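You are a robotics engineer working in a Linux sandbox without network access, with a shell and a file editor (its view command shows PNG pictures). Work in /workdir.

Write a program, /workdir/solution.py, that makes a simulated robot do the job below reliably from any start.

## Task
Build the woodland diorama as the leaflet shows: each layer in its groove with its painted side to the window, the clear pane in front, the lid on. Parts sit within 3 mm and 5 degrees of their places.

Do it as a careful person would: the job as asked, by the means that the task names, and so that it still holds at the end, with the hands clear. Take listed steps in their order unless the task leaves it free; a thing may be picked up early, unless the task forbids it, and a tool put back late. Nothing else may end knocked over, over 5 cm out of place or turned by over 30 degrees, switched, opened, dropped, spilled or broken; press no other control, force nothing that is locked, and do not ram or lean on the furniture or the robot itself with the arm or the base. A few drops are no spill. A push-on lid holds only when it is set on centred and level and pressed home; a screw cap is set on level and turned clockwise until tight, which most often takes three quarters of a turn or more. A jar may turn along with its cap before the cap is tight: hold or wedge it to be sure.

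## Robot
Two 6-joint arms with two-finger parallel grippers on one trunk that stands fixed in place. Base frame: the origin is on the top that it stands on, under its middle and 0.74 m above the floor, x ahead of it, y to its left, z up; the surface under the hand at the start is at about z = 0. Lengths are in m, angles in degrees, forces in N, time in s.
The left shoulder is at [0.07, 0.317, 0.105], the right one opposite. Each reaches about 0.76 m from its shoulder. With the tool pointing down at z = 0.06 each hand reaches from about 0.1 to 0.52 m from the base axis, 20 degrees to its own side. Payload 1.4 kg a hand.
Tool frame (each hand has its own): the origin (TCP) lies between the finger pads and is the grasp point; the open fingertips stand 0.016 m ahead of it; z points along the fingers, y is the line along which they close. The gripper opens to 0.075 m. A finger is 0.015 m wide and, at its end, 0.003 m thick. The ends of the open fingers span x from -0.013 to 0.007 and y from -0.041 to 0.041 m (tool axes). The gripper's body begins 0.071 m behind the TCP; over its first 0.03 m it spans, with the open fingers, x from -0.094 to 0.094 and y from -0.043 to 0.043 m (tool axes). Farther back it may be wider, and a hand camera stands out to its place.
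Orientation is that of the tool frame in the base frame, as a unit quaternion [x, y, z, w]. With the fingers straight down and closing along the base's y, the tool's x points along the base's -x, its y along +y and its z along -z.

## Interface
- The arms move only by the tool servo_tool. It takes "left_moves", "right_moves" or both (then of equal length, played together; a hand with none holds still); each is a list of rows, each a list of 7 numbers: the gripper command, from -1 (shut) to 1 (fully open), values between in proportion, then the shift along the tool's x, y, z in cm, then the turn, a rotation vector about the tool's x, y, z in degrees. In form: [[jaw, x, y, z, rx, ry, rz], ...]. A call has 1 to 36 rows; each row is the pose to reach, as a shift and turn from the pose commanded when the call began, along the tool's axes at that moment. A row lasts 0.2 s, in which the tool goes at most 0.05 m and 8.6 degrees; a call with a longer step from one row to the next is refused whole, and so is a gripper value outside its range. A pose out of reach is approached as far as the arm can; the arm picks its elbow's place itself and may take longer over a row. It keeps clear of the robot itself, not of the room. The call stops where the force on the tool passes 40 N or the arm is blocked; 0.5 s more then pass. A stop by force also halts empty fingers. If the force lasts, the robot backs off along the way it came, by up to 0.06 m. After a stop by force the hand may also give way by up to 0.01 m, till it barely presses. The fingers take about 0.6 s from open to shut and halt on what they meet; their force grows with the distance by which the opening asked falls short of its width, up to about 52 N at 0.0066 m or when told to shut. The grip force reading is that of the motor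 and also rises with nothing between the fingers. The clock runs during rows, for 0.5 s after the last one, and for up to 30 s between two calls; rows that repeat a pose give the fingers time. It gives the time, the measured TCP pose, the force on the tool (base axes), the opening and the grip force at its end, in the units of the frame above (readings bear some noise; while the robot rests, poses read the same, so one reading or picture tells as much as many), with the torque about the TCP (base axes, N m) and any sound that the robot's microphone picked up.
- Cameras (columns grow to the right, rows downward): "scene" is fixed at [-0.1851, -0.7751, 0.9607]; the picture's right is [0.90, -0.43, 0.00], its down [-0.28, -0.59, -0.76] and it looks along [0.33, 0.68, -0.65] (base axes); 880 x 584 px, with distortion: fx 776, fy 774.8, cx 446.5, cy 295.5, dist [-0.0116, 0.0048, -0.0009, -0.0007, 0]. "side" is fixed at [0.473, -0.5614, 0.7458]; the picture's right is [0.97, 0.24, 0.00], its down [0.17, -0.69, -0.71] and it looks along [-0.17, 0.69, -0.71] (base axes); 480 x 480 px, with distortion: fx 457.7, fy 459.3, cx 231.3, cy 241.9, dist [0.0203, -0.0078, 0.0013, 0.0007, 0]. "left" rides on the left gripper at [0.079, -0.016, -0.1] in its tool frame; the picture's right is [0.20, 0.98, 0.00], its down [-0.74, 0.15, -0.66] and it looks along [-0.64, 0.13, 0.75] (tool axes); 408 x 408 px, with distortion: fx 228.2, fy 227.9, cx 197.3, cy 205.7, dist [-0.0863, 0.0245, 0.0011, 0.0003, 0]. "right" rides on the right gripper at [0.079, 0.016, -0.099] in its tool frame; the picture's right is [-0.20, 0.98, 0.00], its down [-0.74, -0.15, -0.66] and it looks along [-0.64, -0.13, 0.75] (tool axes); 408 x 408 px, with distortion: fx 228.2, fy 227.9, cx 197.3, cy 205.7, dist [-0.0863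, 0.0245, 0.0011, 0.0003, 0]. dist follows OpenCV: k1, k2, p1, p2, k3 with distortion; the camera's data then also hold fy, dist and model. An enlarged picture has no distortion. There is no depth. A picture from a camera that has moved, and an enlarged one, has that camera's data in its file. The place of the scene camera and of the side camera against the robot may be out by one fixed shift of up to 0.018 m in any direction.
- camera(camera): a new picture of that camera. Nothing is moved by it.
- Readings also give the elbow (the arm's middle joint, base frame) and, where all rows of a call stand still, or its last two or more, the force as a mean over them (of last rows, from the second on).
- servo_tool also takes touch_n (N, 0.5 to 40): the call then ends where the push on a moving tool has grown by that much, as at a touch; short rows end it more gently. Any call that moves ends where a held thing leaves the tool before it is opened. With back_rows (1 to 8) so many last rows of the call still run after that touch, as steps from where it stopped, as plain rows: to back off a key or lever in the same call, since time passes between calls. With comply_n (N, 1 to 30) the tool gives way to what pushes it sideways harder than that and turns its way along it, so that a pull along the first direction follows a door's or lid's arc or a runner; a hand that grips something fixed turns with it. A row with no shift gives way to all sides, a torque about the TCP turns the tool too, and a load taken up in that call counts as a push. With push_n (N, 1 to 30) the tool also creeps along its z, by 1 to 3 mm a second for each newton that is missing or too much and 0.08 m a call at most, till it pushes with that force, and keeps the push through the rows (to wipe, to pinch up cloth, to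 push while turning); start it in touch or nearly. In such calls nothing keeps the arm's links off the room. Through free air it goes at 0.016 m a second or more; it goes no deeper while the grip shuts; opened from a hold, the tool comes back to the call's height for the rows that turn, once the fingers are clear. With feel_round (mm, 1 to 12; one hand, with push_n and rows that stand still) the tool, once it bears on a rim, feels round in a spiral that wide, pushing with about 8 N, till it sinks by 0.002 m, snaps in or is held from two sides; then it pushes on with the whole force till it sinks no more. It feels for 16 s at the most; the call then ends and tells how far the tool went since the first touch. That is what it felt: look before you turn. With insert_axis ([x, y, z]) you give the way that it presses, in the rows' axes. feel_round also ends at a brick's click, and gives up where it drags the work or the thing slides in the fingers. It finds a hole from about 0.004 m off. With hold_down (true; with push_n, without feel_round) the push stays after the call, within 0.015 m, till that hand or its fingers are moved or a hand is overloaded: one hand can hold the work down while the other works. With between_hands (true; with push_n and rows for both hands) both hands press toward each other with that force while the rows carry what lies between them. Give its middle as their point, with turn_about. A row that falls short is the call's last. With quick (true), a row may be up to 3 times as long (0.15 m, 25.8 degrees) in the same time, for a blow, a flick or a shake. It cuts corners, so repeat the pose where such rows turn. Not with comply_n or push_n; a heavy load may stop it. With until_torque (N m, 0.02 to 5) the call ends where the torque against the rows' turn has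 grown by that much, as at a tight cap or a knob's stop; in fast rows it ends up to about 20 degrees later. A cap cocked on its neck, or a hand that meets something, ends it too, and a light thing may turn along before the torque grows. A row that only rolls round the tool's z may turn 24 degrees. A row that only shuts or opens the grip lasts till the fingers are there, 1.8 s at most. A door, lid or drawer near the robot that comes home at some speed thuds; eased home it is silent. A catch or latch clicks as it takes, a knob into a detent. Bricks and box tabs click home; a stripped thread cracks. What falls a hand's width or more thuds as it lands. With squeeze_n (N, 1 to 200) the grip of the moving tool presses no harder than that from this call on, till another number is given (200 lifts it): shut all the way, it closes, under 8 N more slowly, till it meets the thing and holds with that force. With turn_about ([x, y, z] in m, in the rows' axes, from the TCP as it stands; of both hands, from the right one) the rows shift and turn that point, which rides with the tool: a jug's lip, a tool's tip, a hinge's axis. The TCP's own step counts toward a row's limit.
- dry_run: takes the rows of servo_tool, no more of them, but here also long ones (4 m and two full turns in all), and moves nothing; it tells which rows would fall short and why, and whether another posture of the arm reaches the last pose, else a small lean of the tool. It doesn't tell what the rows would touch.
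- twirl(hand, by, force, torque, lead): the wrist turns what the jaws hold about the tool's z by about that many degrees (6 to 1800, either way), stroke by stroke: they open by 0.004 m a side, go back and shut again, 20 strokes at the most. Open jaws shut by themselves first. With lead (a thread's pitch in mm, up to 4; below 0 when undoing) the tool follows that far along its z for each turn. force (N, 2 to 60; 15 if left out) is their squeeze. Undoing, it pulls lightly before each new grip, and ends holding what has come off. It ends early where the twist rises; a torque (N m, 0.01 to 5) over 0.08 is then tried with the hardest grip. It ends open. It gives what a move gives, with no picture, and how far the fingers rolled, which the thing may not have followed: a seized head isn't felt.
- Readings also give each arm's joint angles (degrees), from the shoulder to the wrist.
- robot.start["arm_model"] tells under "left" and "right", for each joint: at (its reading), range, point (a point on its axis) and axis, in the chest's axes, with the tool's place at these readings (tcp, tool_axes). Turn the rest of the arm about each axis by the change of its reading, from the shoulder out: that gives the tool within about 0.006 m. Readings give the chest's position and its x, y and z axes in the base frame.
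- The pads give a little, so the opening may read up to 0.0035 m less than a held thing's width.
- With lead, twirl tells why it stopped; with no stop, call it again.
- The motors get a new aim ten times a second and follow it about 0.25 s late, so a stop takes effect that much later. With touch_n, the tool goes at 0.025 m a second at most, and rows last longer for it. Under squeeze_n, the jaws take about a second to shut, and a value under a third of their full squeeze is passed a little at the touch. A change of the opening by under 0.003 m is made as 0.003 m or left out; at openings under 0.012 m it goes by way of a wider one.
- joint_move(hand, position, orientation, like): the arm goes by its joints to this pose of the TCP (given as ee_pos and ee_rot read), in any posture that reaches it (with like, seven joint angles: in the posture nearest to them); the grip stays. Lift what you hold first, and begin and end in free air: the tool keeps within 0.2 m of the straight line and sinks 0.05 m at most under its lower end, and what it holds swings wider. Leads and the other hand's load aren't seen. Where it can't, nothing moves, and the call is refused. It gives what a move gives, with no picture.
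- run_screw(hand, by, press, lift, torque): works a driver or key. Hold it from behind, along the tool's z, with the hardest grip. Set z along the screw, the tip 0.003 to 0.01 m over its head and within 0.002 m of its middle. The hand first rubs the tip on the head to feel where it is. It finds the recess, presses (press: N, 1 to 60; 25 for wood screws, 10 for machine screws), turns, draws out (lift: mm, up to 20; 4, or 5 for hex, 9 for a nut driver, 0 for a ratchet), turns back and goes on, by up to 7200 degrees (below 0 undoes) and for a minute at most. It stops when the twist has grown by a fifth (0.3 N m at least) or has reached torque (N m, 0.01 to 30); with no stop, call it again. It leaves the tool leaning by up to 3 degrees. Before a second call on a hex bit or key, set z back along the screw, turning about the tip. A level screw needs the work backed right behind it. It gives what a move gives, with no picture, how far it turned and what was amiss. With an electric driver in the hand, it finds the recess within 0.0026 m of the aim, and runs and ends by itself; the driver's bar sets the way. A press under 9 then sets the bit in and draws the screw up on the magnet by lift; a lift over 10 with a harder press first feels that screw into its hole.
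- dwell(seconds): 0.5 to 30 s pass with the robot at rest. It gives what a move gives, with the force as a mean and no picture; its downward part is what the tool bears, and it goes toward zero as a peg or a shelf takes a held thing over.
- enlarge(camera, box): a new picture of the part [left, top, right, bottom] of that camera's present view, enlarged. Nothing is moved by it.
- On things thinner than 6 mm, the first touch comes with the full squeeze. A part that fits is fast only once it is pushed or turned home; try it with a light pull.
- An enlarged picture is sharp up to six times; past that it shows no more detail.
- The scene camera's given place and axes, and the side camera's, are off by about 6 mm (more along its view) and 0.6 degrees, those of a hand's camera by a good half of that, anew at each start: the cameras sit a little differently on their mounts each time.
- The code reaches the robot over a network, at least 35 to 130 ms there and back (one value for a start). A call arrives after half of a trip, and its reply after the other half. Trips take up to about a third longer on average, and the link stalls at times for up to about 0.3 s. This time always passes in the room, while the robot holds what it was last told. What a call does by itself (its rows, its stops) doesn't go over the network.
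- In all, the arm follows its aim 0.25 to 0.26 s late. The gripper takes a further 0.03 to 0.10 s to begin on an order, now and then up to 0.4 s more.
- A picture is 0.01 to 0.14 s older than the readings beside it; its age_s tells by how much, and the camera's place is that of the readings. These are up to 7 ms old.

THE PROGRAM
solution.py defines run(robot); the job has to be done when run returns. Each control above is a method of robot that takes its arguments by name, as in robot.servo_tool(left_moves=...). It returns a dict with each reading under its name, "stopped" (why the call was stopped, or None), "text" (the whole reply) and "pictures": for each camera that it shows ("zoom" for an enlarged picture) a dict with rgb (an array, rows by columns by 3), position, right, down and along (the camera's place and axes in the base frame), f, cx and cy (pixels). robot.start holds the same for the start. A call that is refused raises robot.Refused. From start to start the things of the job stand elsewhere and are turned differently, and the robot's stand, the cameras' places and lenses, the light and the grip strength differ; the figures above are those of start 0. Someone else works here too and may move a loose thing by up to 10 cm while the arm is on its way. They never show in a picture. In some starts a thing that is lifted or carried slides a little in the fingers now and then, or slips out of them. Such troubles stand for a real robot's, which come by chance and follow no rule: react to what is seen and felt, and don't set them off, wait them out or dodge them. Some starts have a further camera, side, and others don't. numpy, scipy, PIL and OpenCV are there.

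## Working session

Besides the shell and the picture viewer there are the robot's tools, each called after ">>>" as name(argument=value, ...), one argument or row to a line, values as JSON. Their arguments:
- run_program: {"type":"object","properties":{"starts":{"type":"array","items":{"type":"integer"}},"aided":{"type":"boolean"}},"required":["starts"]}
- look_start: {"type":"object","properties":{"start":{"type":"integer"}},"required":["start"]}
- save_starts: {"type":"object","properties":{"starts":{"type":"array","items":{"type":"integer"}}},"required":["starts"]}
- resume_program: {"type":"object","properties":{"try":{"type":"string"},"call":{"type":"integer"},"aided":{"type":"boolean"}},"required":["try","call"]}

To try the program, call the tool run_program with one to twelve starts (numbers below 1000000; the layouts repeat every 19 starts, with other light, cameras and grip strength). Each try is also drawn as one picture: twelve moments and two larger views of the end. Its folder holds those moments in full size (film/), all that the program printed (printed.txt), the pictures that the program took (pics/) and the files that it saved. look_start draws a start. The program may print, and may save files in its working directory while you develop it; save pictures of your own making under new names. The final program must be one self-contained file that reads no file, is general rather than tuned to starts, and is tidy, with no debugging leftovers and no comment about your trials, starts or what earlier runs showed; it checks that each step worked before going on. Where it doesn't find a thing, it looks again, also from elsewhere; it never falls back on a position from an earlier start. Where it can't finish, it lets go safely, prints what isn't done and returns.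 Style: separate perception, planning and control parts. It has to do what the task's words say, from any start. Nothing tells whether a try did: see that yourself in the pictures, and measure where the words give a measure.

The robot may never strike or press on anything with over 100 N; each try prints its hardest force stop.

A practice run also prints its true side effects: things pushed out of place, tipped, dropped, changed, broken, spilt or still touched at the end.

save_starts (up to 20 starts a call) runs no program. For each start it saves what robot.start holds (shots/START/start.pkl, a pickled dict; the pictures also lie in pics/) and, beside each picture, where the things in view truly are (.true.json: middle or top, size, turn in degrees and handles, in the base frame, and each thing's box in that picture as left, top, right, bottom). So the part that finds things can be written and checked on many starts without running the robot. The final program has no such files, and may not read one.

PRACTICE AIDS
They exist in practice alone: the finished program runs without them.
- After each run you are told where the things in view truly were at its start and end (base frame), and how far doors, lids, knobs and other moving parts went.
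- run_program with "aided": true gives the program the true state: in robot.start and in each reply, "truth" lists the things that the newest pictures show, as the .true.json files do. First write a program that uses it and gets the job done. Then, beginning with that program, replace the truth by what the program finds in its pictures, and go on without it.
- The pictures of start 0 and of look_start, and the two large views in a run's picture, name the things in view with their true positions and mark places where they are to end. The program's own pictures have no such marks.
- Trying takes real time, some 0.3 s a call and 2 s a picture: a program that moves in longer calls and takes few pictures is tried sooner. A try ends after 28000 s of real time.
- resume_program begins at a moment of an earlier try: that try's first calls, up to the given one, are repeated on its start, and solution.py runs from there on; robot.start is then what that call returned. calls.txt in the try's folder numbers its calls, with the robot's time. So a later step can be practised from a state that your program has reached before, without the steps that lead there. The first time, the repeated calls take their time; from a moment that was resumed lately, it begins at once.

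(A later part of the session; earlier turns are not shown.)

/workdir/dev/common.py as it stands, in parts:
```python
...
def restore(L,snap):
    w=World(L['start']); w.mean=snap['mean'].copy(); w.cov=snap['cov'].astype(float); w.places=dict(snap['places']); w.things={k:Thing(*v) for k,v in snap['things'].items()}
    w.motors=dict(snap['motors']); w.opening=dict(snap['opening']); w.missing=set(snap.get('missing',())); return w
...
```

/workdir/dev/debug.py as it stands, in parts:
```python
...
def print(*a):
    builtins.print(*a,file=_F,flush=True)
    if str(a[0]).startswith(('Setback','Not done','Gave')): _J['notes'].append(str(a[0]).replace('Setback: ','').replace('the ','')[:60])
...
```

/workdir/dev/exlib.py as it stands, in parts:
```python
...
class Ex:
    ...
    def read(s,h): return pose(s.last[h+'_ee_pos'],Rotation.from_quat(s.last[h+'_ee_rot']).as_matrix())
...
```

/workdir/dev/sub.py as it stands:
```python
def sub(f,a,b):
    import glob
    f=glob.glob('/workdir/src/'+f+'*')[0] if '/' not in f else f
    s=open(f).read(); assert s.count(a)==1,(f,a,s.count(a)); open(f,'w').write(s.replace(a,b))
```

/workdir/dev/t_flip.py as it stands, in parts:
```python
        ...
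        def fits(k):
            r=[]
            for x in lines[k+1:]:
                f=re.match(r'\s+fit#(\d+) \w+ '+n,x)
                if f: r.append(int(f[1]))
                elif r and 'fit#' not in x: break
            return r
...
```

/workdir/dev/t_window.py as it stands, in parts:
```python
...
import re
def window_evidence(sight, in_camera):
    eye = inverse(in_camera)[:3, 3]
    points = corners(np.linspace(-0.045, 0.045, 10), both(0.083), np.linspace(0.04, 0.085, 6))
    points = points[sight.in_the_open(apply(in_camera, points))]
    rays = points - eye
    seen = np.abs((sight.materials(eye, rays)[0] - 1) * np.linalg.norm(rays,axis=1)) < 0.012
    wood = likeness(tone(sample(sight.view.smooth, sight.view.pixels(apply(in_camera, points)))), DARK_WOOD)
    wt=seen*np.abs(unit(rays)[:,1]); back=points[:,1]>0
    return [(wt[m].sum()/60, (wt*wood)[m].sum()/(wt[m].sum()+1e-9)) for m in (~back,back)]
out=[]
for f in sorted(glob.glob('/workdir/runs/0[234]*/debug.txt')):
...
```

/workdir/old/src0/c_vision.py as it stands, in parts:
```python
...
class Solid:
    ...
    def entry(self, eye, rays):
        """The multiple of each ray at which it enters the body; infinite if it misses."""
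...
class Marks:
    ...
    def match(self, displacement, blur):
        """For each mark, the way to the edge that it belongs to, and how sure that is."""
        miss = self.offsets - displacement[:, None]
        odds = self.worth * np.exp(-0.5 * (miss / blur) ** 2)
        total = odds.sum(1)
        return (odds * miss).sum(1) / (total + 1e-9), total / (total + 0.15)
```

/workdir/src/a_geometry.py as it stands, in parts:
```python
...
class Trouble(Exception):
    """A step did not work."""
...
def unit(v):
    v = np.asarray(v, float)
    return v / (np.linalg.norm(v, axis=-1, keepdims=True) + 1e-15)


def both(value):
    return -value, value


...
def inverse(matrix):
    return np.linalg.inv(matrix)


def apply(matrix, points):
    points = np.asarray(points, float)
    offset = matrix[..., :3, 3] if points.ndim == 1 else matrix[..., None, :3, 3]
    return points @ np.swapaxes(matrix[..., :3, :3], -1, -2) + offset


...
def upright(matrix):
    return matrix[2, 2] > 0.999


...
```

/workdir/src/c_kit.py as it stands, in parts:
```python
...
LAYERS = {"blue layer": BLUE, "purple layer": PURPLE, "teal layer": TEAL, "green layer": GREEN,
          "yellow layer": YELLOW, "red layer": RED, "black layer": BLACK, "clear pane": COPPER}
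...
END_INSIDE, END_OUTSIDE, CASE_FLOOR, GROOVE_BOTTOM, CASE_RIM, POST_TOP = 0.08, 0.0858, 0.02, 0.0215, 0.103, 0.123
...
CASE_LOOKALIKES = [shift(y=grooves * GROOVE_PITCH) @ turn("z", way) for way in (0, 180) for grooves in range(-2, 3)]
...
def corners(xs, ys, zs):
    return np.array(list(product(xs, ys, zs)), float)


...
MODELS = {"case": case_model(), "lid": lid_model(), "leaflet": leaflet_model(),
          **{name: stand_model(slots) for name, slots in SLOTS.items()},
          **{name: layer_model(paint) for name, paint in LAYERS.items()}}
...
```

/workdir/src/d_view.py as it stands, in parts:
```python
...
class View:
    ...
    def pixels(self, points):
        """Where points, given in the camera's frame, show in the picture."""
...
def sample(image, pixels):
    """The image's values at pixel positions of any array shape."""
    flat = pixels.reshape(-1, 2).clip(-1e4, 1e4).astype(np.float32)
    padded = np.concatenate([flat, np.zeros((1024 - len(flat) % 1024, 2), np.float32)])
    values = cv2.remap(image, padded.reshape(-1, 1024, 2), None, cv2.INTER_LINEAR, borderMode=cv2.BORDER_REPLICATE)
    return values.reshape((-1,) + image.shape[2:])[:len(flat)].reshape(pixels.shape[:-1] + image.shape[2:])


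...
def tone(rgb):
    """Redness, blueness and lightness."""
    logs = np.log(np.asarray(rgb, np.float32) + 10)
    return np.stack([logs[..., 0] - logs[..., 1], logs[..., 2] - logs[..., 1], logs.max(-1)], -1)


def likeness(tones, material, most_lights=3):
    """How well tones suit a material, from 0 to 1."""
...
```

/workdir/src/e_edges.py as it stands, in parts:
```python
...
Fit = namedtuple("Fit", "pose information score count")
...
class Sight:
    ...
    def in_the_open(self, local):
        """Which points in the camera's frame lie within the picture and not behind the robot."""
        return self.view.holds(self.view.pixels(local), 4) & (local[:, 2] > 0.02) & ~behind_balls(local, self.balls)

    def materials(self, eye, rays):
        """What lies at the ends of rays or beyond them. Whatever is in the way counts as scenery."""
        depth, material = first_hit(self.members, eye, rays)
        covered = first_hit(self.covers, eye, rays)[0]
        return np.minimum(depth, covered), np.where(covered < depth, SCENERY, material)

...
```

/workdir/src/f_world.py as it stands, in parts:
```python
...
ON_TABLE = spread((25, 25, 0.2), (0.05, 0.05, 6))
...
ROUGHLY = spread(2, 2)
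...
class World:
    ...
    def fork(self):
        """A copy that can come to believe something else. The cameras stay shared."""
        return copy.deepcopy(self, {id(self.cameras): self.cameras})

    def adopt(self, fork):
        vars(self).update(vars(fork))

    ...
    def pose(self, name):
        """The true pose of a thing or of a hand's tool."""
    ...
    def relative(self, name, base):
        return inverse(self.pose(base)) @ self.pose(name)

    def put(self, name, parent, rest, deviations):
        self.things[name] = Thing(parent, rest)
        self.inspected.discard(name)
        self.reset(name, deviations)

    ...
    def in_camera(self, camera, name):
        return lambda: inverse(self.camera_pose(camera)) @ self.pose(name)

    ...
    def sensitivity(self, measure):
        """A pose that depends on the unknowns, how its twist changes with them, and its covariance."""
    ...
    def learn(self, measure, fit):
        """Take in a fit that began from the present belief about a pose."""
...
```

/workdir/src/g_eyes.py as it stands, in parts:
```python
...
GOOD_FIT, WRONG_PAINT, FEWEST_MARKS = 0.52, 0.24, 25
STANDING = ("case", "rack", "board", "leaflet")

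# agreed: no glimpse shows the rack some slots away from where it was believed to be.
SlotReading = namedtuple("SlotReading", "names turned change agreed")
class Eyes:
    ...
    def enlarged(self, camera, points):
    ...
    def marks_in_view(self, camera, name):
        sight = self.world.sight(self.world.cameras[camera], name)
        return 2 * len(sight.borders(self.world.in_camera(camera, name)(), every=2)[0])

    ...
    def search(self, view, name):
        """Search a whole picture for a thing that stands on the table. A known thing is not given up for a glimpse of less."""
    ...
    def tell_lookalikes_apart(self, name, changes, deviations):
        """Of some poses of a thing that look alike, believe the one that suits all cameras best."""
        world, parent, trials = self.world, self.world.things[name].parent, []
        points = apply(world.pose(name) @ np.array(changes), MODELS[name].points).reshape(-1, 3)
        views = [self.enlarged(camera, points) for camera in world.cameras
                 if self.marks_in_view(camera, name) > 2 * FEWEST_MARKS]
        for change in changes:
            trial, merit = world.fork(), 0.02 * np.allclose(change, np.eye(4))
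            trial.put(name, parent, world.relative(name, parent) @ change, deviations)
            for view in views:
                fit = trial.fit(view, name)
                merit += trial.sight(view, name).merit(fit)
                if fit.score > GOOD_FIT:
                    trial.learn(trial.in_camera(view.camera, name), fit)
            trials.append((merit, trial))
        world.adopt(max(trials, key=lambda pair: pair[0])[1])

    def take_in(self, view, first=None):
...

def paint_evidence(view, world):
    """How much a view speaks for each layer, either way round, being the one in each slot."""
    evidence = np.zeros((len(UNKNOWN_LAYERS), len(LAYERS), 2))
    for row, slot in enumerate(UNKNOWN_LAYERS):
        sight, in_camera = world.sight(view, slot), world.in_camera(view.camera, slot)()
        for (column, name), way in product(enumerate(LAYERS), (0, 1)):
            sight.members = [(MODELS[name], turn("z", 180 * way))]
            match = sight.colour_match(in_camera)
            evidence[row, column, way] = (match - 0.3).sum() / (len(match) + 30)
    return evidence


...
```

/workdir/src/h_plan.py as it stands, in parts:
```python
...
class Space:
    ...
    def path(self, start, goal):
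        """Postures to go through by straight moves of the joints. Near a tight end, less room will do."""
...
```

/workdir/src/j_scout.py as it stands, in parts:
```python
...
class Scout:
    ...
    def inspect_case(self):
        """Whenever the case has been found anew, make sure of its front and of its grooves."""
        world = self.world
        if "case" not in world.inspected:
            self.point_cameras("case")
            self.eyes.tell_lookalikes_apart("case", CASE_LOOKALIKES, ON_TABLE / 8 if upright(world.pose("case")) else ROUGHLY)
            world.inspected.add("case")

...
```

```bash
cd /workdir/dev && export OMP_NUM_THREADS=1; python -c "
import pickle,numpy as np,re
np.set_printoptions(precision=2,suppress=True,linewidth=200)
out=pickle.load(open('/tmp/win.pkl','rb'))
rows=[]
for o in out:
    k=o[4].shape[1]; txt=open(f'/workdir/runs/{o[0]}/debug.txt').read()
    sc=np.array([float(re.search(rf'fit#{o[1]+i} \w+ case ([\d.]+)',txt)[1]) for i in range(10*k)]).reshape(10,k)
    s=(sc*o[5]).sum(1)/o[5].sum(1); b=o[3]
    rows.append((round(float(s[b]),2),round(float(np.delete(s,[b,(b+5)%10]).max()),2),o[0],o[1],o[2]))
print(sorted(rows)[:12]); print(np.percentile([r[0] for r in rows],[2,10,50,90]),np.percentile([r[1] for r in rows],[10,50,90,98]))
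"; grep -E "fit#(9[2-9]|10[0-9]|11[01]) " ../runs/044_start257/debug.txt | cut -c5-100;  grep -E "fit#(7[6-9]|8[0-9]|90) " ../runs/029_start229/debug.txt | cut -c5-100
```

```text
[(0.1, 0.1, '041_start250', 349, 8), (0.24, 0.23, '046_start266', 95, 0), (0.54, 0.49, '041_start270', 442, 0), (0.56, 0.44, '041_start270', 592, 0), (0.63, 0.38, '045_start258', 0, 8), (0.65, 0.46, '027_start232', 245, 0), (0.66, 0.52, '044_start255', 95, 0), (0.66, 0.59, '028_start219', 56, 0), (0.67, 0.4, '044_start258', 805, 7), (0.69, 0.41, '044_start255', 854, 6), (0.69, 0.47, '029_start251', 345, 0), (0.7, 0.4, '041_start250', 417, 8)]
[0.54 0.7  0.77 0.78] [0.47 0.57 0.62 0.74]
fit#92 right case 0.53 n451 c0.73/248 [ 0.4  2.9  4.9  0.2  0.6 -0.7]
fit#93 left case 0.50 n602 c0.69/263 [-3.2 -1.  -0.1  0.   0.   0.3]
fit#94 side case 0.53 n542 c0.78/276 [-2.2 -1.   0.1  0.   0.1  0.2]
fit#95 right case 0.57 n438 c0.75/265 [ 0.6  3.3  4.9  0.   0.7 -0.3]
fit#96 left case 0.54 n551 c0.82/264 [-3.5 -2.1  0.   0.   0.1  0. ]
fit#97 side case 0.60 n555 c0.83/284 [-0.6 -0.2  0.   0.   0.1  0.1]
fit#98 right case 0.78 n436 c0.95/254 [ 0.9  3.2  5.   0.   0.6 -0.4]
fit#99 left case 0.74 n509 c0.96/257 [-3.6 -1.9 -0.3  0.   0.   0.1]
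fit#100 side case 0.79 n570 c0.95/281 [-0.7 -0.3  0.   0.   0.1  0.1]
fit#101 right case 0.78 n437 c0.94/243 [  0.5 -16.6   4.5  -0.2   0.6  -0.4]
fit#102 left case 0.73 n510 c0.95/255 [-3.5 -7.2 -1.4 -0.2  0.1  0.3]
fit#103 side case 0.79 n570 c0.95/283 [-0.3 -1.9  0.   0.   0.1  0.2]
fit#104 right case 0.46 n439 c0.75/245 [-5.7 -7.6 -1.1 -0.1 -0.1 -0.4]
fit#105 left case 0.46 n423 c0.72/246 [-0.2 -0.3 -0.2  0.   0.  -0.3]
fit#106 side case 0.54 n600 c0.82/280 [ 0.3  0.3 -0.1  0.   0.1  0. ]
fit#107 right case 0.53 n464 c0.72/249 [-0.2 -3.1  4.8 -0.1 -0.6 -0.7]
fit#108 left case 0.49 n627 c0.76/242 [ 3.1  1.6 -0.1  0.1  0.   0.2]
fit#109 side case 0.53 n536 c0.80/286 [ 2.   1.6  0.1  0.  -0.1  0.3]
fit#110 right case 0.57 n449 c0.70/246 [-0.6 -3.3  4.9  0.  -0.7 -0.5]
fit#111 left case 0.55 n571 c0.79/252 [ 3.5  1.9 -0.1  0.  -0.1  0. ]
fit#76 scene case 0.55 n347 c0.73/181 [ 0.4 -0.7  0.1  0.   0.1  0. ]
fit#77 right case 0.53 n468 c0.78/272 [-1.2  5.8  4.4  0.8  0.2 -0.2]
fit#78 left case 0.50 n617 c0.70/270 [-0.4  0.2 -0.4 -0.4  0.  -0.2]
fit#79 side case 0.60 n333 c0.73/225 [-0.9  0.4 -0.5  0.  -0.1  0.1]
fit#80 scene case 0.59 n321 c0.76/185 [ 0.5 -0.7  0.1  0.   0.2  0.1]
fit#81 right case 0.57 n447 c0.80/268 [-1.1  5.8  4.7  0.7  0.1 -0.2]
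fit#82 left case 0.58 n638 c0.86/278 [-0.3  0.2 -0.6 -0.4  0.  -0.4]
fit#83 side case 0.65 n376 c0.80/241 [-1.   0.4 -0.5  0.1 -0.1  0. ]
fit#84 scene case 0.76 n290 c0.88/181 [ 0.4 -0.7  0.  -0.1  0.2 -0.1]
fit#85 right case 0.80 n439 c0.94/255 [-0.9  5.9  5.1  0.8  0.1 -0.1]
fit#86 left case 0.76 n618 c0.95/263 [-0.3 -0.1 -1.1 -0.8  0.  -0.2]
fit#87 side case 0.79 n423 c0.86/261 [-1.1  0.5 -0.3  0.  -0.1  0.1]
fit#88 scene case 0.52 n286 c0.84/193 [ 0.5 -0.7  0.1 -0.1  0.1  0. ]
fit#89 right case 0.79 n439 c0.97/256 [ -0.7 -14.4   4.4   0.7   0.2  -0.2]
fit#90 left case 0.77 n614 c0.95/270 [-0.9 -8.6 -1.5 -0.9  0.   0.2]
```

```bash
cd /workdir/dev && export OMP_NUM_THREADS=1 OPENBLAS_NUM_THREADS=1; python - <<'E'
exec(open('/workdir/dev/sub.py').read())
sub('g_','''        """Of some poses of a thing that look alike, believe the one that suits all cameras best."""
        world, parent, trials = self.world, self.world.things[name].parent, []
        points = apply(world.pose(name) @ np.array(changes), MODELS[name].points).reshape(-1, 3)
        views = [self.enlarged(camera, points) for camera in world.cameras
                 if self.marks_in_view(camera, name) > 2 * FEWEST_MARKS]
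        for change in changes:
            trial, merit = world.fork(), 0.02 * np.allclose(change, np.eye(4))
            trial.put(name, parent, world.relative(name, parent) @ change, deviations)
            for view in views:
                fit = trial.fit(view, name)
                merit += trial.sight(view, name).merit(fit)
                if fit.score > GOOD_FIT:
                    trial.learn(trial.in_camera(view.camera, name), fit)
            trials.append((merit, trial))
        world.adopt(max(trials, key=lambda pair: pair[0])[1])
''','''        """Of some poses of a thing that look alike, believe the one that suits the cameras best. Gives whether it fits.

        A camera counts by how much it sees of the thing.
        """
        world, parent, trials = self.world, self.world.things[name].parent, []
        points = apply(world.pose(name) @ np.array(changes), MODELS[name].points).reshape(-1, 3)
        marks = {camera: count for camera in world.cameras if (count := self.marks_in_view(camera, name)) > 2 * FEWEST_MARKS}
        views = [self.enlarged(camera, points) for camera in marks]
        for change in changes:
            trial, merit, score = world.fork(), 0.006 * np.allclose(change, np.eye(4)), 0.0
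            trial.put(name, parent, world.relative(name, parent) @ change, deviations)
            for view in views:
                fit, sight, share = trial.fit(view, name), trial.sight(view, name), marks[view.camera] / sum(marks.values())
                merit, score = merit + share * sight.merit(fit), score + share * fit.score
                if name == "case":
                    merit += 0.3 * window_evidence(sight, fit.pose)
                if fit.score > GOOD_FIT:
                    trial.learn(trial.in_camera(view.camera, name), fit)
            trials.append((merit, score, trial))
        _, score, best = max(trials, key=lambda entry: entry[0])
        world.adopt(best)
        return score > GOOD_FIT
''')
sub('g_','''def paint_evidence(view, world):''','''def window_evidence(sight, in_camera):
    """How much a view speaks for the case being this way round: its back is dark wood, and its window is not."""
    eye, local = inverse(in_camera)[:3, 3], apply(in_camera, END_PATCHES)
    rays = END_PATCHES - eye
    seen = sight.in_the_open(local) & (np.abs(sight.materials(eye, rays)[0] - 1) * np.linalg.norm(rays, axis=1) < 0.012)
    wooden = likeness(tone(sample(sight.view.smooth, sight.view.pixels(local))), DARK_WOOD)
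    return np.mean(seen * np.abs(unit(rays)[:, 1]) * np.sign(END_PATCHES[:, 1]) * (wooden - 0.8))


def paint_evidence(view, world):''')
sub('g_','''STANDING = ("case", "rack", "board", "leaflet")
''','''STANDING = ("case", "rack", "board", "leaflet")
END_PATCHES = corners(np.linspace(-0.045, 0.045, 10), both((END_INSIDE + END_OUTSIDE) / 2), np.linspace(0.04, 0.085, 6))
''')
sub('j_','''            self.eyes.tell_lookalikes_apart("case", CASE_LOOKALIKES, ON_TABLE / 8 if upright(world.pose("case")) else ROUGHLY)
            world.inspected.add("case")''','''            deviations = ON_TABLE / 8 if upright(world.pose("case")) else ROUGHLY
            if not self.eyes.tell_lookalikes_apart("case", CASE_LOOKALIKES, deviations):
                raise Trouble("the case is not where it was expected")
            world.inspected.add("case")''')
E
python t_279.py | tail -1
awk '/^pick \[.clear pane/{p=1} /^pick \[.lid/{p=0} p' ../runs/048_start278/debug.txt | cut -c1-135
```

```text
inspect  case[399 122   0]-116 rack[333 411   0]-70 board[ 363 -222    0]-92 leaflet[634  48   2]-91
pick ['clear pane'] t=453.9 real=604 call=240
      call241 left rows32 lag [-0.1 -0.3  0.3 -0.6 -0.6  0.3] strain 2.0 F [0.1, 0.8, 0.0] w 0.0131 
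      call242 right rows2 lag [-0.1 -0.1  0.1  0.3 -0.1  0.3] strain 2.0 F [0.3, -0.7, -0.1] w 0.0362 
      call243 right rows24 lag [ 0.2  0.1  0.1  0.4  0.5 -0.3] strain 2.8 F [1.3, 0.7, 1.7] w 0.0362 
    fit#299 right board 0.74 n363 c0.91/462 [ 1.4  0.4 -1.6 -0.1 -0.3 -0.1]
    fit#300 right clear pane 0.77 n152 c0.92/300 [ 0.3 -0.2  0.  -0.1  0.   0. ]
      call245 right rows8 lag [ 0.2  0.2 -0.2 -0.4 -0.1  0. ] strain 2.7 F [-1.4, 0.0, 0.3] w 0.0362 
    fit#301 right board 0.73 n365 c0.88/481 [ 0.1 -0.8 -0.8  0.   0.  -0.1]
    fit#302 right clear pane 0.76 n149 c0.89/300 [ 0.  -0.3 -0.1  0.1  0.1  0. ]
      call247 right rows3 lag [ 0.2  0.1 -0.2 -0.6 -0.1  0.1] strain 3.3 F [-1.5, 0.8, -1.2] w 0.0362 
  settled 0.8 in 1
      call248 right rows2 lag [ 0.3  0.1 -0.2 -0.5 -0.2  0. ] strain 3.2 F [1.1, 0.8, -0.6] w 0.0032 
  grip right pinch [ 0.4  0.  87.7] z [-0.5, -0.0, -0.87] w 0.0032 50.7
      call249 right rows11 lag [ 0.2  0.3 -0.5  0.6 -0.   0. ] strain 1.5 F [-1.2, 0.4, -1.6] w 0.0032 
    fit#303 right board 0.73 n224 c0.90/173 [-0.4 -0.1 -0.3  0.1  0.  -0.1]
      call251 right rows6 lag [ 0.1  0.4 -0.5  0.4  0.1  0.1] strain 1.3 F [-0.9, 0.2, -1.9] w 0.0032 
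seat ['clear pane'] t=479.4 real=627 call=251
      call252 right rows16 lag [-0.1  0.7 -1.1  0.6 -0.3  0.5] strain 1.6 F [0.8, 0.9, -0.1] w 0.0032 
    fit#304 left case 0.73 n314 c0.65/712 [ 0.3 -6.8 -5.  -0.8  0.3 -0.9]
    fit#305 left clear pane 0.75 n96 c0.89/118 [ 5.  -1.6  1.1  0.1 -2.4  0.3]
    fit#306 right case 0.62 n728 c0.46/1833 [-5.   0.4  1.8 -0.1  0.5  1. ]
    fit#307 right clear pane 0.67 n78 c0.53/156 [ 1.3 -0.2 -1.7  0.3  0.6 -0.1]
  off seat [  7.9   0.4 113.1   0.3  -1.8   0.9] in hand [ 4.3 -0.1  1.2  0.3 -1.2  0. ]
      call255 right rows11 lag [-0.1 -0.4  0.2 -1.   0.  -0.1] strain 4.9 F [0.0, 4.0, 0.5] w 0.0032 
    fit#308 left case 0.72 n291 c0.64/725 [ 0.3  0.  -0.2 -0.1  0.  -0.2]
    fit#309 left clear pane 0.80 n13 c0.99/14 [-1.6  0.1 -0.4  0.  -0.6  0. ]
    fit#310 right case 0.63 n561 c0.43/1841 [-0.4 -0.7  0.4 -0.2  0.1  0.1]
    fit#311 right clear pane 0.66 n76 c0.52/154 [ 1.1  0.  -1.1  0.  -0.8  0. ]
  off seat [ 3.6 -0.9 84.7  0.2 -1.4  0.1] in hand [ 5.5 -0.1  0.4  0.4 -1.9  0. ]
      call258 right rows3 lag [-0.1 -0.3  0.  -0.9  0.1 -0.1] strain 4.9 F [1.8, 3.8, 1.1] w 0.0032 
      call259 right rows3 lag [-0.1 -0.4  0.1 -1.   0.3 -0.1] strain 5.3 F [0.7, 1.7, -0.8] w 0.0032 
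  settled 1.3 in 2
      call260 right rows8 lag [-0.   0.2  0.7 -1.9 -0.  -0.2] strain 6.5 F [-0.1, -2.7, 8.4] w 0.0032 
    fit#312 left case 0.74 n236 c0.63/731 [ 0.2  0.3  0.6 -0.1 -0.1  0. ]
    fit#313 left clear pane 0.00 n0 c-1.00/0 [0. 0. 0. 0. 0. 0.]
    fit#314 right case 0.64 n573 c0.49/1854 [-0.1 -1.6 -1.6 -0.1 -0.2  0.1]
    fit#315 right clear pane 0.65 n75 c0.52/162 [ 0.4 -0.1  0.3  0.   0.   0. ]
  off seat [ 4.7  0.4 77.5  0.1  0.  -0.2] in hand [ 5.8 -0.2  0.8  0.4 -1.8  0. ]
      call263 right rows7 lag [-0.1  0.2 -0.2  0.4  0.2  0.2] strain 1.0 F [-0.8, -0.7, -1.1] w 0.0032 
Setback: the clear pane caught on the rim.
take_stock ['clear pane'] t=495.1 real=650 call=263
locate ['case'] t=495.1 real=650 call=263
    fit#316 left case 0.75 n236 c0.66/743 [ 0.3  0.6  0.1  0.   0.  -0.1]
    fit#317 right clear pane 0.65 n76 c0.56/153 [-1.1  0.1  0.   0.   0.4  0. ]
    fit#318 left clear pane 0.73 n66 c0.71/155 [-3.4  0.6 -1.1 -0.2  0.3 -0.2]
seat ['clear pane'] t=495.1 real=652 call=266
      call267 right rows3 lag [-0.1  0.2 -0.3  0.5  0.4  0.3] strain 1.3 F [-0.6, -3.1, -2.8] w 0.0032 
      call268 left rows36 lag [ 0.1  0.2  0.   0.4 -0.8 -0.7] strain 1.8 F [0.0, -0.9, -0.7] w 0.0131 
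      call269 left rows7 lag [ 0.   0.2 -0.   0.5 -0.7 -0. ] strain 1.6 F [0.3, 0.4, 0.6] w 0.0131 
    fit#319 left case 0.69 n1241 c0.70/2269 [-1.7  0.4  1.8  0.  -0.3  0.7]
    fit#320 left clear pane 0.00 n0 c-1.00/0 [0. 0. 0. 0. 0. 0.]
    fit#321 right case 0.61 n662 c0.46/1773 [-2.3 -0.3  1.   0.   0.3 -0.2]
    fit#322 right clear pane 0.65 n77 c0.51/142 [ 0.3  0.1 -0.1  0.   0.   0. ]
  off seat [  3.4   0.3 114.    0.    0.   -0.4] in hand [ 2.7  0.   0.3  0.3 -1.   0. ]
      call272 right rows11 lag [ 0.1 -0.5  0.1 -1.   0.1 -0.3] strain 5.5 F [0.9, 3.6, 1.0] w 0.0032 
    fit#323 left case 0.68 n1244 c0.68/2290 [ 0.  -0.2  0.2  0.   0.   0. ]
    fit#324 left clear pane 0.63 n86 c0.62/167 [-7.7 -0.4  0.1  0.1  0.4  0.2]
    fit#325 right case 0.64 n596 c0.46/1853 [ 0.5  0.   0.6 -0.1  0.1 -0.1]
    fit#326 right clear pane 0.64 n71 c0.53/132 [ 0.  -0.1 -0.1  0.   0.   0. ]
  off seat [-4.3  0.5 85.2  0.  -0.5 -0.2] in hand [-3.9 -0.1  0.8  0.3 -0.7  0.1]
      call275 right rows3 lag [ 0.  -0.4 -0.  -0.8  0.3 -0.4] strain 5.4 F [0.3, 3.5, 1.1] w 0.0032 
      call276 right rows3 lag [ 0.  -0.7  0.4 -1.   0.3 -0.4] strain 5.1 F [-0.6, 0.8, -0.4] w 0.0032 
  settled 1.4 in 2
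      call277 right rows8 lag [-0.   0.3  0.4 -0.3  0.2 -0.1] strain 3.7 F [0.7, 0.9, 6.0] w 0.0032 
    fit#327 left case 0.70 n1243 c0.70/2274 [-0.1  0.2  0.1  0.   0.   0.1]
    fit#328 left clear pane 0.60 n77 c0.62/167 [ 6.6  0.   1.3  0.  -3.5  0. ]
    fit#329 right case 0.65 n604 c0.45/1906 [ 1.  -0.1 -0.8  0.  -0.1 -0.1]
    fit#330 right clear pane 0.67 n74 c0.52/146 [ 3.   0.  -0.9 -0.1  0.3  0.1]
  off seat [ 7.   0.5 78.8  0.2 -2.2  0. ] in hand [ 6.3 -0.2  0.9  0.2 -4.2  0.2]
      call280 right rows7 lag [-0.   0.9 -1.5  1.2  0.2  0.1] strain 0.7 F [-0.9, -2.8, -3.2] w 0.0032 
Setback: the clear pane caught on the rim.
take_stock ['clear pane'] t=519.1 real=679 call=280
locate ['case'] t=519.1 real=679 call=280
    fit#331 left case 0.69 n1227 c0.69/2261 [ 0.7 -0.2  0.3  0.  -0.1  0.1]
    fit#332 right clear pane 0.61 n73 c0.59/150 [0.4 0.  0.3 0.  0.1 0. ]
seat ['clear pane'] t=519.1 real=681 call=282
      call283 right rows4 lag [ 0.  -0.2 -0.3 -0.6  0.3  0.6] strain 5.1 F [1.0, 0.7, 1.1] w 0.0032 
    fit#333 left case 0.68 n1251 c0.67/2284 [-0.4  0.1  0.1  0.   0.   0. ]
    fit#334 left clear pane 0.75 n18 c1.00/7 [-0.6 -0.1 -1.2  0.  -0.9  0. ]
    fit#335 right case 0.63 n619 c0.47/1692 [-1.7 -0.4  1.1 -0.1  0.3  0. ]
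    fit#336 right clear pane 0.64 n74 c0.58/152 [-0.3 -0.1  0.3  0.   0.3  0. ]
  off seat [  3.9   0.  111.6   0.   -0.6   0.2] in hand [ 6.3 -0.2  1.5  0.2 -3.8  0.2]
      call286 right rows11 lag [ 0.  -0.4  0.2 -1.   0.1  0.1] strain 4.9 F [1.4, 3.7, 0.8] w 0.0032 
    fit#337 left case 0.68 n1253 c0.69/2290 [-0.5  0.5 -0.2  0.   0.   0.1]
    fit#338 left clear pane 0.62 n77 c0.59/166 [-1.2 -0.1 -0.6  0.  -1.1  0.1]
    fit#339 right case 0.66 n570 c0.46/1795 [ 0.8  0.2  0.3 -0.1  0.  -0.1]
    fit#340 right clear pane 0.67 n74 c0.62/143 [ 1.   0.  -0.5 -0.1  0.6 -0.1]
  off seat [ 2.9  0.  84.7  0.  -1.4  0. ] in hand [ 6.9 -0.3  0.8  0.2 -4.5  0.2]
      call289 right rows3 lag [-0.1 -0.2 -0.2 -0.8  0.3 -0. ] strain 5.0 F [1.0, 3.4, 0.0] w 0.0032 
  settled 1.1 in 1
      call290 right rows8 lag [ 0.1 -0.3 -0.1 -0.8  0.1 -0. ] strain 4.8 F [-0.2, 3.3, 1.0] w 0.0032 
    fit#341 left case 0.67 n1249 c0.67/2270 [0.  0.1 0.1 0.  0.  0. ]
    fit#342 left clear pane 0.63 n75 c0.59/177 [-2.9 -0.2  1.8  0.  -0.3  0.1]
    fit#343 right case 0.65 n532 c0.49/1835 [ 0.2  0.5  0.1  0.   0.1 -0.2]
    fit#344 right clear pane 0.67 n74 c0.53/156 [ 1.7  0.  -1.1  0.   0.6  0. ]
  off seat [ 2.2  0.1 69.2  0.  -0.4  0. ] in hand [ 6.7 -0.3  1.1  0.1 -4.4  0.2]
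      call293 right rows17 lag [-0.   0.1 -0.7 -0.1 -0.1 -0.1] strain 4.8 F [-0.3, 0.8, -0.9] w 0.0032 
      call294 right rows2 lag [ 0.1 -0.  -0.  -0.1 -0.3 -0.1] strain 0.8 F [-0.7, -2.0, -1.3] w 0.0131 
      call295 right rows8 lag [ 0.1  0.4 -0.5  0.5 -0.1  0.1] strain 1.3 F [-1.1, -2.6, -1.1] w 0.0131 
check_seated ['clear pane'] t=537.2 real=704 call=295
    fit#345 left case 0.70 n1353 c0.72/2580 [-0.1  0.5 -0.2 -0.1  0.   0.1]
    fit#346 left clear pane 0.74 n149 c0.97/300 [ 0.   0.3 -0.3 -0.2  0.2  0.1]
    fit#347 right case 0.70 n676 c0.58/2195 [ 1.1 -1.3 -1.4  0.  -0.2  0.1]
    fit#348 right clear pane 0.75 n152 c0.92/300 [ 0.5 -0.6 -0.3  0.  -0.1  0.2]
  SEATED clear pane [0. 0. 0. 0. 0. 0.]
```

```bash
cd /workdir/dev && export OMP_NUM_THREADS=1 OPENBLAS_NUM_THREADS=1; cat show.py; python show.py 048_start278 305 307 311 324 328 330; grep -n "Handling" -A3 ../src/h_p*.py | head -50 | cut -d: -f2- ; grep -n "def seating_track" -A22 ../src/h_p*.py | cut -d- -f2-; grep -n "def layer_model" -A22 ../src/c_*.py | cut -d- -f2-
```

```text
# show.py run idx... : overlays of logged fits (suffix r = raw)
from common import *
L=loadlog(sys.argv[1]); ims=[]
for a in sys.argv[2:]:
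    e=L['log'][int(a.rstrip('r'))]; w=restore(L,e['world']); v=logview(e['view'])
    ims.append(overlay(v,[],1) if a.endswith('r') else drawfit(w,v,e['name'],e['fit'][0]))
sheet(ims,min(3,len(ims)) if len(ims)!=4 else 2,size=400,labels=sys.argv[2:])
Handling = namedtuple("Handling", "grips width wide narrow lifting seating releases")
165-BACK_OFF, HOVER, HANDOVER_COST, BARRED = 0.045, 0.005, 7.0, 1e6
166-
167-
--
LAYER_HANDLING = Handling(
191-    layer_grips(), 2 * LAYER_FACE, wide=0.036, narrow=0.013, releases=(0.002, 0.007, 0.013, 0.02),
192-    lifting=[(0, 0), (0.016, 0), (0.027, 1), (0.033, 5), (0.041, 13), (0.052, 18)],
193-    seating=[(0.04, 1), (0.06, 2.5), (0.071, 5.5), (0.08, 9), (0.088, 12), (0.102, 18), (0.115, 24)])
LID_HANDLING = Handling(
195-    lid_grips(), 2 * KNOB_RADIUS, wide=0.06, narrow=0.05, releases=(-0.002,),
196-    lifting=[(0, 0), (0.01, 0), (0.018, 0), (0.025, 2), (0.035, 5), (0.05, 10)],
197-    seating=[(0.008, 0), (0.016, 0), (0.024, 0), (0.031, 1), (0.04, 3), (0.05, 6)])
257:def seating_tracks(world, hand, name, tools, least_margin=2.5, stretch=1.0):
    """Tracks from where a part is let go, at or a little above its seat, to the air above the case."""
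    handling, seat = handling_of(name), world.pose("case") @ SEATS[name]
    space = Space(world, hand, handling.narrow, (name, OTHER[hand]))
    options = [(track, 1.5 * cost + 150 * release) for release in handling.releases
               for track, cost in rising_tracks(hand, name, seat, [(stretch * release, 0)] + handling.seating)]
    return best_tracks(space, name, options, tools, least_margin)


def lifting_track(world, hand, name, tool):
    """The tool's poses for lifting a part with a chosen grip."""
    track = lifting_tracks(world, hand, name, tool[None], -1)[1][0]
    if track is None:
        raise NoWay(f"the {name} is out of reach")
    return track @ tool


274:def seating_track(world, hand, name, tool):
    """The tool's poses for seating a part with a chosen grip, from the last to the first, or None.

    A grip that has not turned out quite as planned may have to let go a little higher.
    """
    tracks = (seating_tracks(world, hand, name, tool[None], 0.5, stretch)[1][0] for stretch in (1.0, 1.35))
    return next((track @ tool for track in tracks if track is not None), None)


@lru_cache(maxsize=None)
def meeting_places():
    """Poses for a layer between the arms, and each hand's joint margin there with each grip."""
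    count = 1200
    x, y, z, yaw, lean, swing = RANDOM.uniform((0.2, -0.15, 0.2, -140, -10, -70), (0.45, 0.15, 0.42, -40, 110, 70),
                                               (count, 6)).T
    places = on_table(x, y, yaw, z) @ turn("x", lean) @ turn("y", swing) @ shift(z=-LAYER_HEIGHT / 2)
    return places, {hand: np.array([joint_margin(solve_joints(hand, places @ tool))
                                    for tool in LAYER_HANDLING.grips.tools]) for hand in HANDS}


@lru_cache(maxsize=None)
def grip_shadows():
    """The cells of a layer's plane that the gripper sweeps, with some room, on its way to each grip."""
138:def layer_model(paint):
    faces, inner, bar = both(LAYER_FACE), 0.054, 0.074
    blocks = [block(both(LAYER_HALF), faces, (0, LAYER_HEIGHT))]
    if paint == COPPER:
        return Model([Solid(corners(both(LAYER_HALF), faces, (BAND_BOTTOM, LAYER_HEIGHT)), paint)], blocks, 0.002)
    foot = 0.008 if paint in SKYLINES else LAYER_HEIGHT
    outlines = [[(side * x, z) for side in both(1) for x, z in ((0.062, 0), (LAYER_HALF, 0.003), (LAYER_HALF, foot))]]
    if paint in SKYLINES:
        skyline = np.array(SKYLINES[paint]) / 1000
        outlines += [product(both(LAYER_HALF), (bar, LAYER_HEIGHT))]
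        outlines += [product((side * inner, side * LAYER_HALF), (foot, bar)) for side in both(1)]
        outlines += [(a, b, (a[0], foot), (b[0], foot)) for a, b in zip(skyline, skyline[1:])]
        extras = [Solid(corners(box[:2], faces, box[2:]), SCENERY) for box in np.array(FRETWORK.get(paint, [])) / 1000]
    else:
        extras = [Solid(prism(MOON + circle(MOON_RADIUS), 1, (-LAYER_FACE - 0.0001, 0)), PAPER)]
    return Model([Solid(prism(outline, 1, faces), paint, PLYWOOD) for outline in outlines] + extras, blocks, 0.004)


def stand_model(slots):
    holders = [Solid(corners(both(0.035), (y + side * GROOVE_HALF, y + side * 0.0086), (BOARD_TOP, HOLDER_TOP)),
                     PALE_WOOD) for y in slots for side in both(1)]
    blocks = [block(both(0.035), (y - 0.0086, y + 0.0086), (0, HOLDER_TOP)) for y in slots]
    return Model([Solid(corners(both(0.1), both(0.14), (0, BOARD_TOP)), BOARD)] + holders,
```

View /workdir/v/a.png

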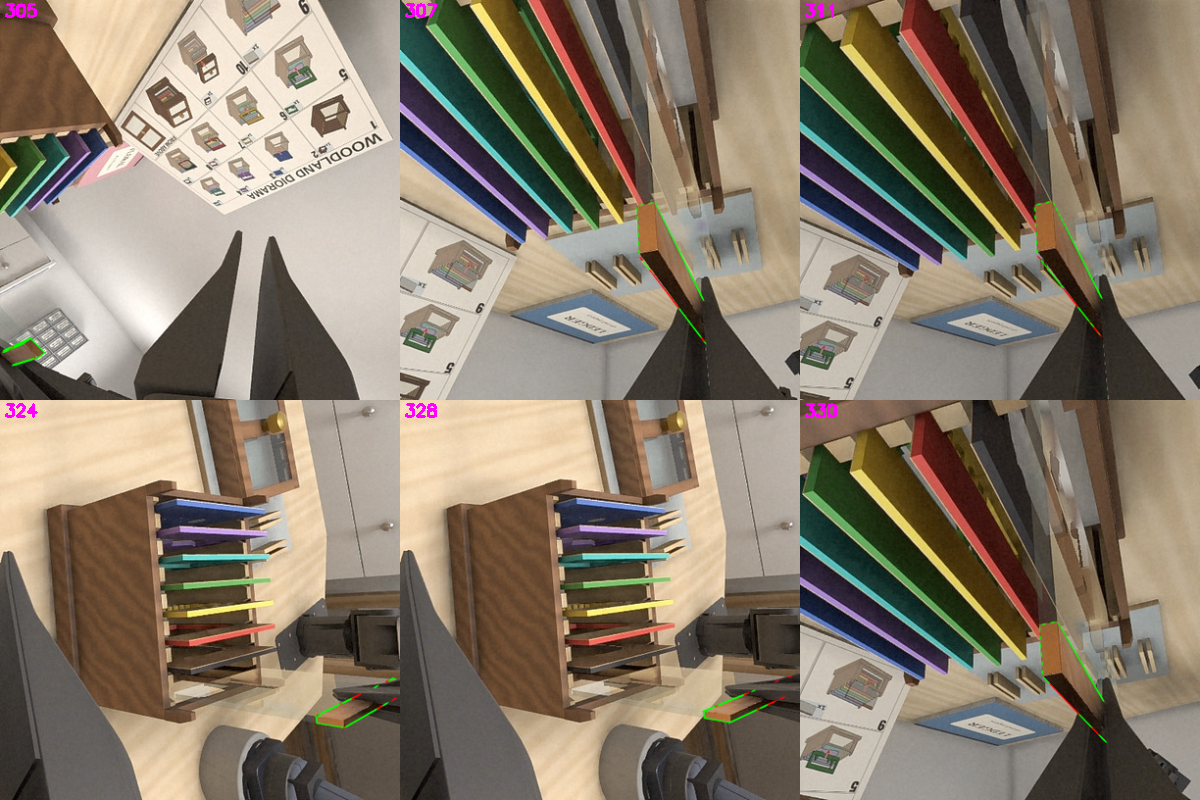

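```bash
cd /workdir/dev && export OMP_NUM_THREADS=1 OPENBLAS_NUM_THREADS=1; cat ../runs/0{29,34,41,44,46}_*/debug.txt ../runs/047*/printed.txt | grep -o "the .* caught" | sort | uniq -c; ls -d ../runs/0{29,34,41,44,46,47}_* | wc -l
cat > t_catch.py <<'E'
from common import *
import re
rows=[]
for f in sorted(glob.glob('/workdir/runs/04[1468]*/debug.txt')+glob.glob('/workdir/runs/034*/debug.txt')+glob.glob('/workdir/runs/029*/debug.txt')):
    if not os.path.exists(f[:-9]+'log.pkl'): continue
    L=pickle.load(open(f[:-9]+'log.pkl','rb'))
    for seg in re.split(r'\n(?=seat \[)',open(f).read())[1:]:
        name=re.match(r"seat \['(.*?)'",seg)[1]; seg=re.split(r'\n(?=check_seated|take_stock)',seg)[0]
        parts=seg.split('  off seat')
        if len(parts)<4 or name=='lid': continue
        fits=re.findall(r'fit#(\d+) (\w+) '+name+r' ([\d.]+) n(\d+)',parts[1])
        i=int(re.search(r'fit#(\d+)',parts[2])[1]); w=restore(L,L['log'][int(fits[-1][0])]['world']); e=L['log'][int(fits[-1][0])]
        if e['fit'][3]>=25 and e['fit'][2]>.52: w.learn(w.in_camera(e['view']['camera'],name),Fit(*e['fit']))
        cov=w.sensitivity(lambda:w.relative(name,'case'))[2]; sd=np.sqrt(np.diag(cov))*[1e3,1e3,1e3,57,57,57]
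        after=np.array(re.match(r' \[(.*?)\]',parts[3])[1].split(),float)
        rows.append((f[14:-10],name,'caught' in seg,sd.round(2),[(c,int(n)) for _,c,s,n in fits],after,float(re.search(r'settled ([\d.]+)',seg)[1])))
pickle.dump(rows,open('/tmp/catch.pkl','wb'))
print(len(rows))
for r in rows:
    if r[2]: print(r[0],r[1][:5],r[3][:2],r[4],r[5][:3],r[6])
for n in LAYERS:
    x=np.array([r[3][0] for r in rows if r[1]==n]); print(n,len(x),np.percentile(x,[10,50,90,100]))
E
python t_catch.py
```

```text
      4 the black layer caught
      1 the blue layer caught
     18 the clear pane caught
      2 the green layer caught
      1 the lid caught
      2 the red layer caught
      1 the teal layer caught
      2 the yellow layer caught
59
419
029_start251 red l [0.85 0.32] [('right', 98), ('left', 164)] [-3.9 -0.6 76.7] 2.7
029_start251 clear [1.31 0.5 ] [('right', 86), ('left', 114)] [-0.3  0.  76.3] 1.3
034_start235 teal  [0.65 0.38] [('left', 209), ('right', 214)] [-1.5  0.3 76.4] 0.7
034_start238 yello [0.47 0.34] [('right', 159), ('left', 138), ('scene', 118)] [13.8  4.4 88.6] 13.8
034_start239 black [0.53 0.34] [('right', 43), ('left', 91)] [-4.7 -0.2 77.8] 3.9
034_start242 clear [0.57 0.49] [('right', 139), ('left', 75)] [-4.  -0.1 76.6] 0.7
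041_start245 blue  [0.47 0.41] [('left', 157), ('right', 82)] [-1.4 -1.2 78.3] 1.0
041_start245 clear [1.26 0.51] [('right', 140), ('left', 134)] [ 4.8 -1.4 82.9] 1.8
041_start245 clear [1.92 0.59] [('right', 32), ('left', 119)] [ 2.   1.6 84.1] 6.3
041_start245 clear [1.69 0.58] [('right', 25), ('left', 118)] [ 2.  -0.1 80.4] 1.3
041_start247 clear [0.73 0.55] [('right', 121), ('left', 97)] [-1.6  0.2 74.8] 1.4
041_start248 clear [0.7  0.47] [('right', 189), ('left', 77), ('scene', 96)] [-2.6  0.  75.8] 1.4
041_start248 clear [0.64 0.54] [('right', 186), ('left', 75), ('scene', 92)] [-4.2  0.2 76.5] 1.2
044_start255 green [0.57 0.39] [('left', 189), ('right', 139), ('scene', 148)] [-0.3 -0.2 80.2] 1.8
044_start255 green [0.54 0.37] [('left', 198), ('right', 140), ('scene', 149)] [-1.1 -0.5 80.3] 1.7
044_start258 clear [4.06 0.5 ] [('left', 35), ('right', 95)] [ 4.   0.3 78.2] 1.2
044_start261 clear [0.77 0.49] [('right', 121), ('left', 72)] [-5.2 -0.6 76.5] 1.4
044_start261 clear [0.72 0.59] [('right', 163), ('left', 66)] [-4.3 -0.4 77.2] 0.8
044_start289 black [0.43 0.37] [('right', 101), ('left', 104)] [-4.1 -0.5 78.5] 1.4
046_start265 red l [1.13 0.31] [('right', 177), ('left', 172)] [ 5.4  1.4 83.4] 3.3
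046_start267 clear [0.6  0.51] [('right', 98), ('left', 74)] [-4.5 -0.7 76.2] 1.0
048_start278 clear [1.83 0.5 ] [('left', 13), ('right', 76)] [ 4.7  0.4 77.5] 1.3
048_start278 clear [1.29 0.55] [('left', 86), ('right', 71)] [ 7.   0.5 78.8] 1.4
blue layer 51 [0.44 0.52 0.6  0.67]
purple layer 50 [0.479 0.55  0.64  0.98 ]
teal layer 51 [0.44 0.49 0.63 0.72]
green layer 52 [0.44  0.49  0.589 0.94 ]
yellow layer 51 [0.44 0.51 0.69 1.14]
red layer 51 [0.42 0.5  0.89 1.13]
black layer 50 [0.439 0.495 0.64  0.95 ]
clear pane 63 [0.6  0.81 1.92 4.06]
```

```bash
cd /workdir/dev && export OMP_NUM_THREADS=1 OPENBLAS_NUM_THREADS=1; cat > t_inhand.py <<'E'
import re,glob,numpy as np
np.set_printoptions(precision=1,suppress=True,linewidth=200)
R={True:[],False:[]}
for f in sorted(glob.glob('/workdir/runs/04[1468]*/debug.txt')+glob.glob('/workdir/runs/034*/debug.txt')+glob.glob('/workdir/runs/029*/debug.txt')):
    for seg in re.split(r'\n(?=pick \[)',open(f).read())[1:]:
        name=re.match(r"pick \['(.*?)'",seg)[1]; seg=re.split(r'\n(?=check_seated|take_stock|hand_over)',seg)[0]
        v=[np.array(x.split(),float) for x in re.findall(r'in hand \[(.*?)\]',seg)]
        if len(v)<3 or name=='lid': continue
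        R[name=='clear pane'].append((v[0][0],v[0][4],v[1][0],v[1][4],'caught' in seg,float(re.search(r'pinch \[ *(\S+)',seg)[1])))
for k,r in R.items():
    r=np.array(r); print('pane' if k else 'layers',len(r),'|x|',np.percentile(abs(r[:,2]),[25,50,75,90,100]),'|swing|',np.percentile(abs(r[:,3]),[25,50,75,90,100]))
r=np.array(R[True]); print(r[np.argsort(r[:,2])][:,2:].T)
E
python t_inhand.py; grep -n "^def viewpoint" -A42 ../src/h_p*.py | cut -d- -f2-
```

```text
pane 27 |x| [ 0.2  0.9  1.4  3.4 11.7] |swing| [0.  0.1 0.2 0.5 8.1]
layers 301 |x| [ 0.4  0.8  1.5  2.9 14. ] |swing| [0.1 0.3 0.5 0.9 8.3]
[[-3.6 -3.2 -1.9 -1.4 -1.3 -0.9 -0.5 -0.4 -0.3 -0.2 -0.1 -0.1  0.1  0.2  0.2  0.2  0.3  0.5  0.7  0.9  1.1  1.1  1.4  1.5  1.8  5.5 11.7]
 [ 0.5  0.1  0.1  0.   0.1  0.  -0.1  0.  -0.3 -0.3  0.2  0.  -0.2 -0.2  0.   0.   0.   0.  -0.6 -0.1 -0.2 -0.2  0.  -0.5  0.2 -1.9 -8.1]
 [ 0.   0.   0.   1.   0.   0.   1.   0.   0.   0.   0.   0.   0.   1.   0.   1.   0.   0.   0.   0.   0.   0.   0.   1.   0.   1.   0. ]
 [-0.8  1.3  0.1  0.3 25.9 -0.4  0.3 -0.2  1.  25.   0.9  0.2  1.2 26.   0.8  1.8 -0.3  0.6 24.8 25.7  0.9  0.2  0.7 -0.6  0.4  0.4 48.2]]
439:def viewpoint(world, hand, points, liking, partner_postures=(), distance=0.3):
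    """A posture from which a hand's camera sees some points.

    liking rates the directions from the points to the camera. The other arm is about to go
    through partner_postures, and will be in the last of them while the camera looks.
    """
    other, view = OTHER[hand], world.cameras[hand]
    joints = np.r_[[world.joints(hand)], looking_postures(world, hand, points.mean(0))]
    cameras = tool_pose(hand, joints) @ world.mount(hand)
    pixels = view.pixels((points - cameras[:, None, :3, 3]) @ cameras[:, :3, :3])
    shown = view.holds(pixels, 15) & (pixels[..., 1] < 0.7 * view.size[1])
    away = cameras[:, :3, 3] - points.mean(0)
    stops = np.array([world.joints(other), *partner_postures])
    passing = np.concatenate([stops] + [np.linspace(a, b, 6) for a, b in zip(stops, stops[1:])])
    room = cKDTree(skeleton(other, passing).reshape(-1, 3)).query(skeleton(hand, joints))[0].min(1)
    merit = (liking(unit(away)) - 4 * np.abs(np.linalg.norm(away, axis=1) - distance) - 60 * (0.19 - room).clip(0)
             - np.linalg.norm(joints - joints[0], axis=1) / 400)
    merit[0] += 0.3
    partner = arm_balls(other, stops[-1], gripper_balls(other, 0.03)[::2])
    space = Space(world, hand, FULL_OPENING, partner_postures=stops)
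    best, best_merit = None, -np.inf
    for index in np.argsort(-merit - FULL_VIEW * shown.mean(1)):
        if merit[index] + FULL_VIEW * shown[index].mean() <= best_merit:
            break
        eye = cameras[index, :3, 3]
        balls = np.concatenate([*partner, POLE_BALLS, *arm_balls(hand, joints[index], space.gripper)])
        total = merit[index] + FULL_VIEW * (shown[index] & ~behind_balls(points - eye, balls - (*eye, 0))).mean()
        if total > best_merit and space.clearance(joints[index]) > (0.032 if index else PATH_CLEARANCE):
            best, best_merit = joints[index], total
    if best is None:
        raise NoWay(f"the {hand} hand has nowhere to look from")
    return best
```

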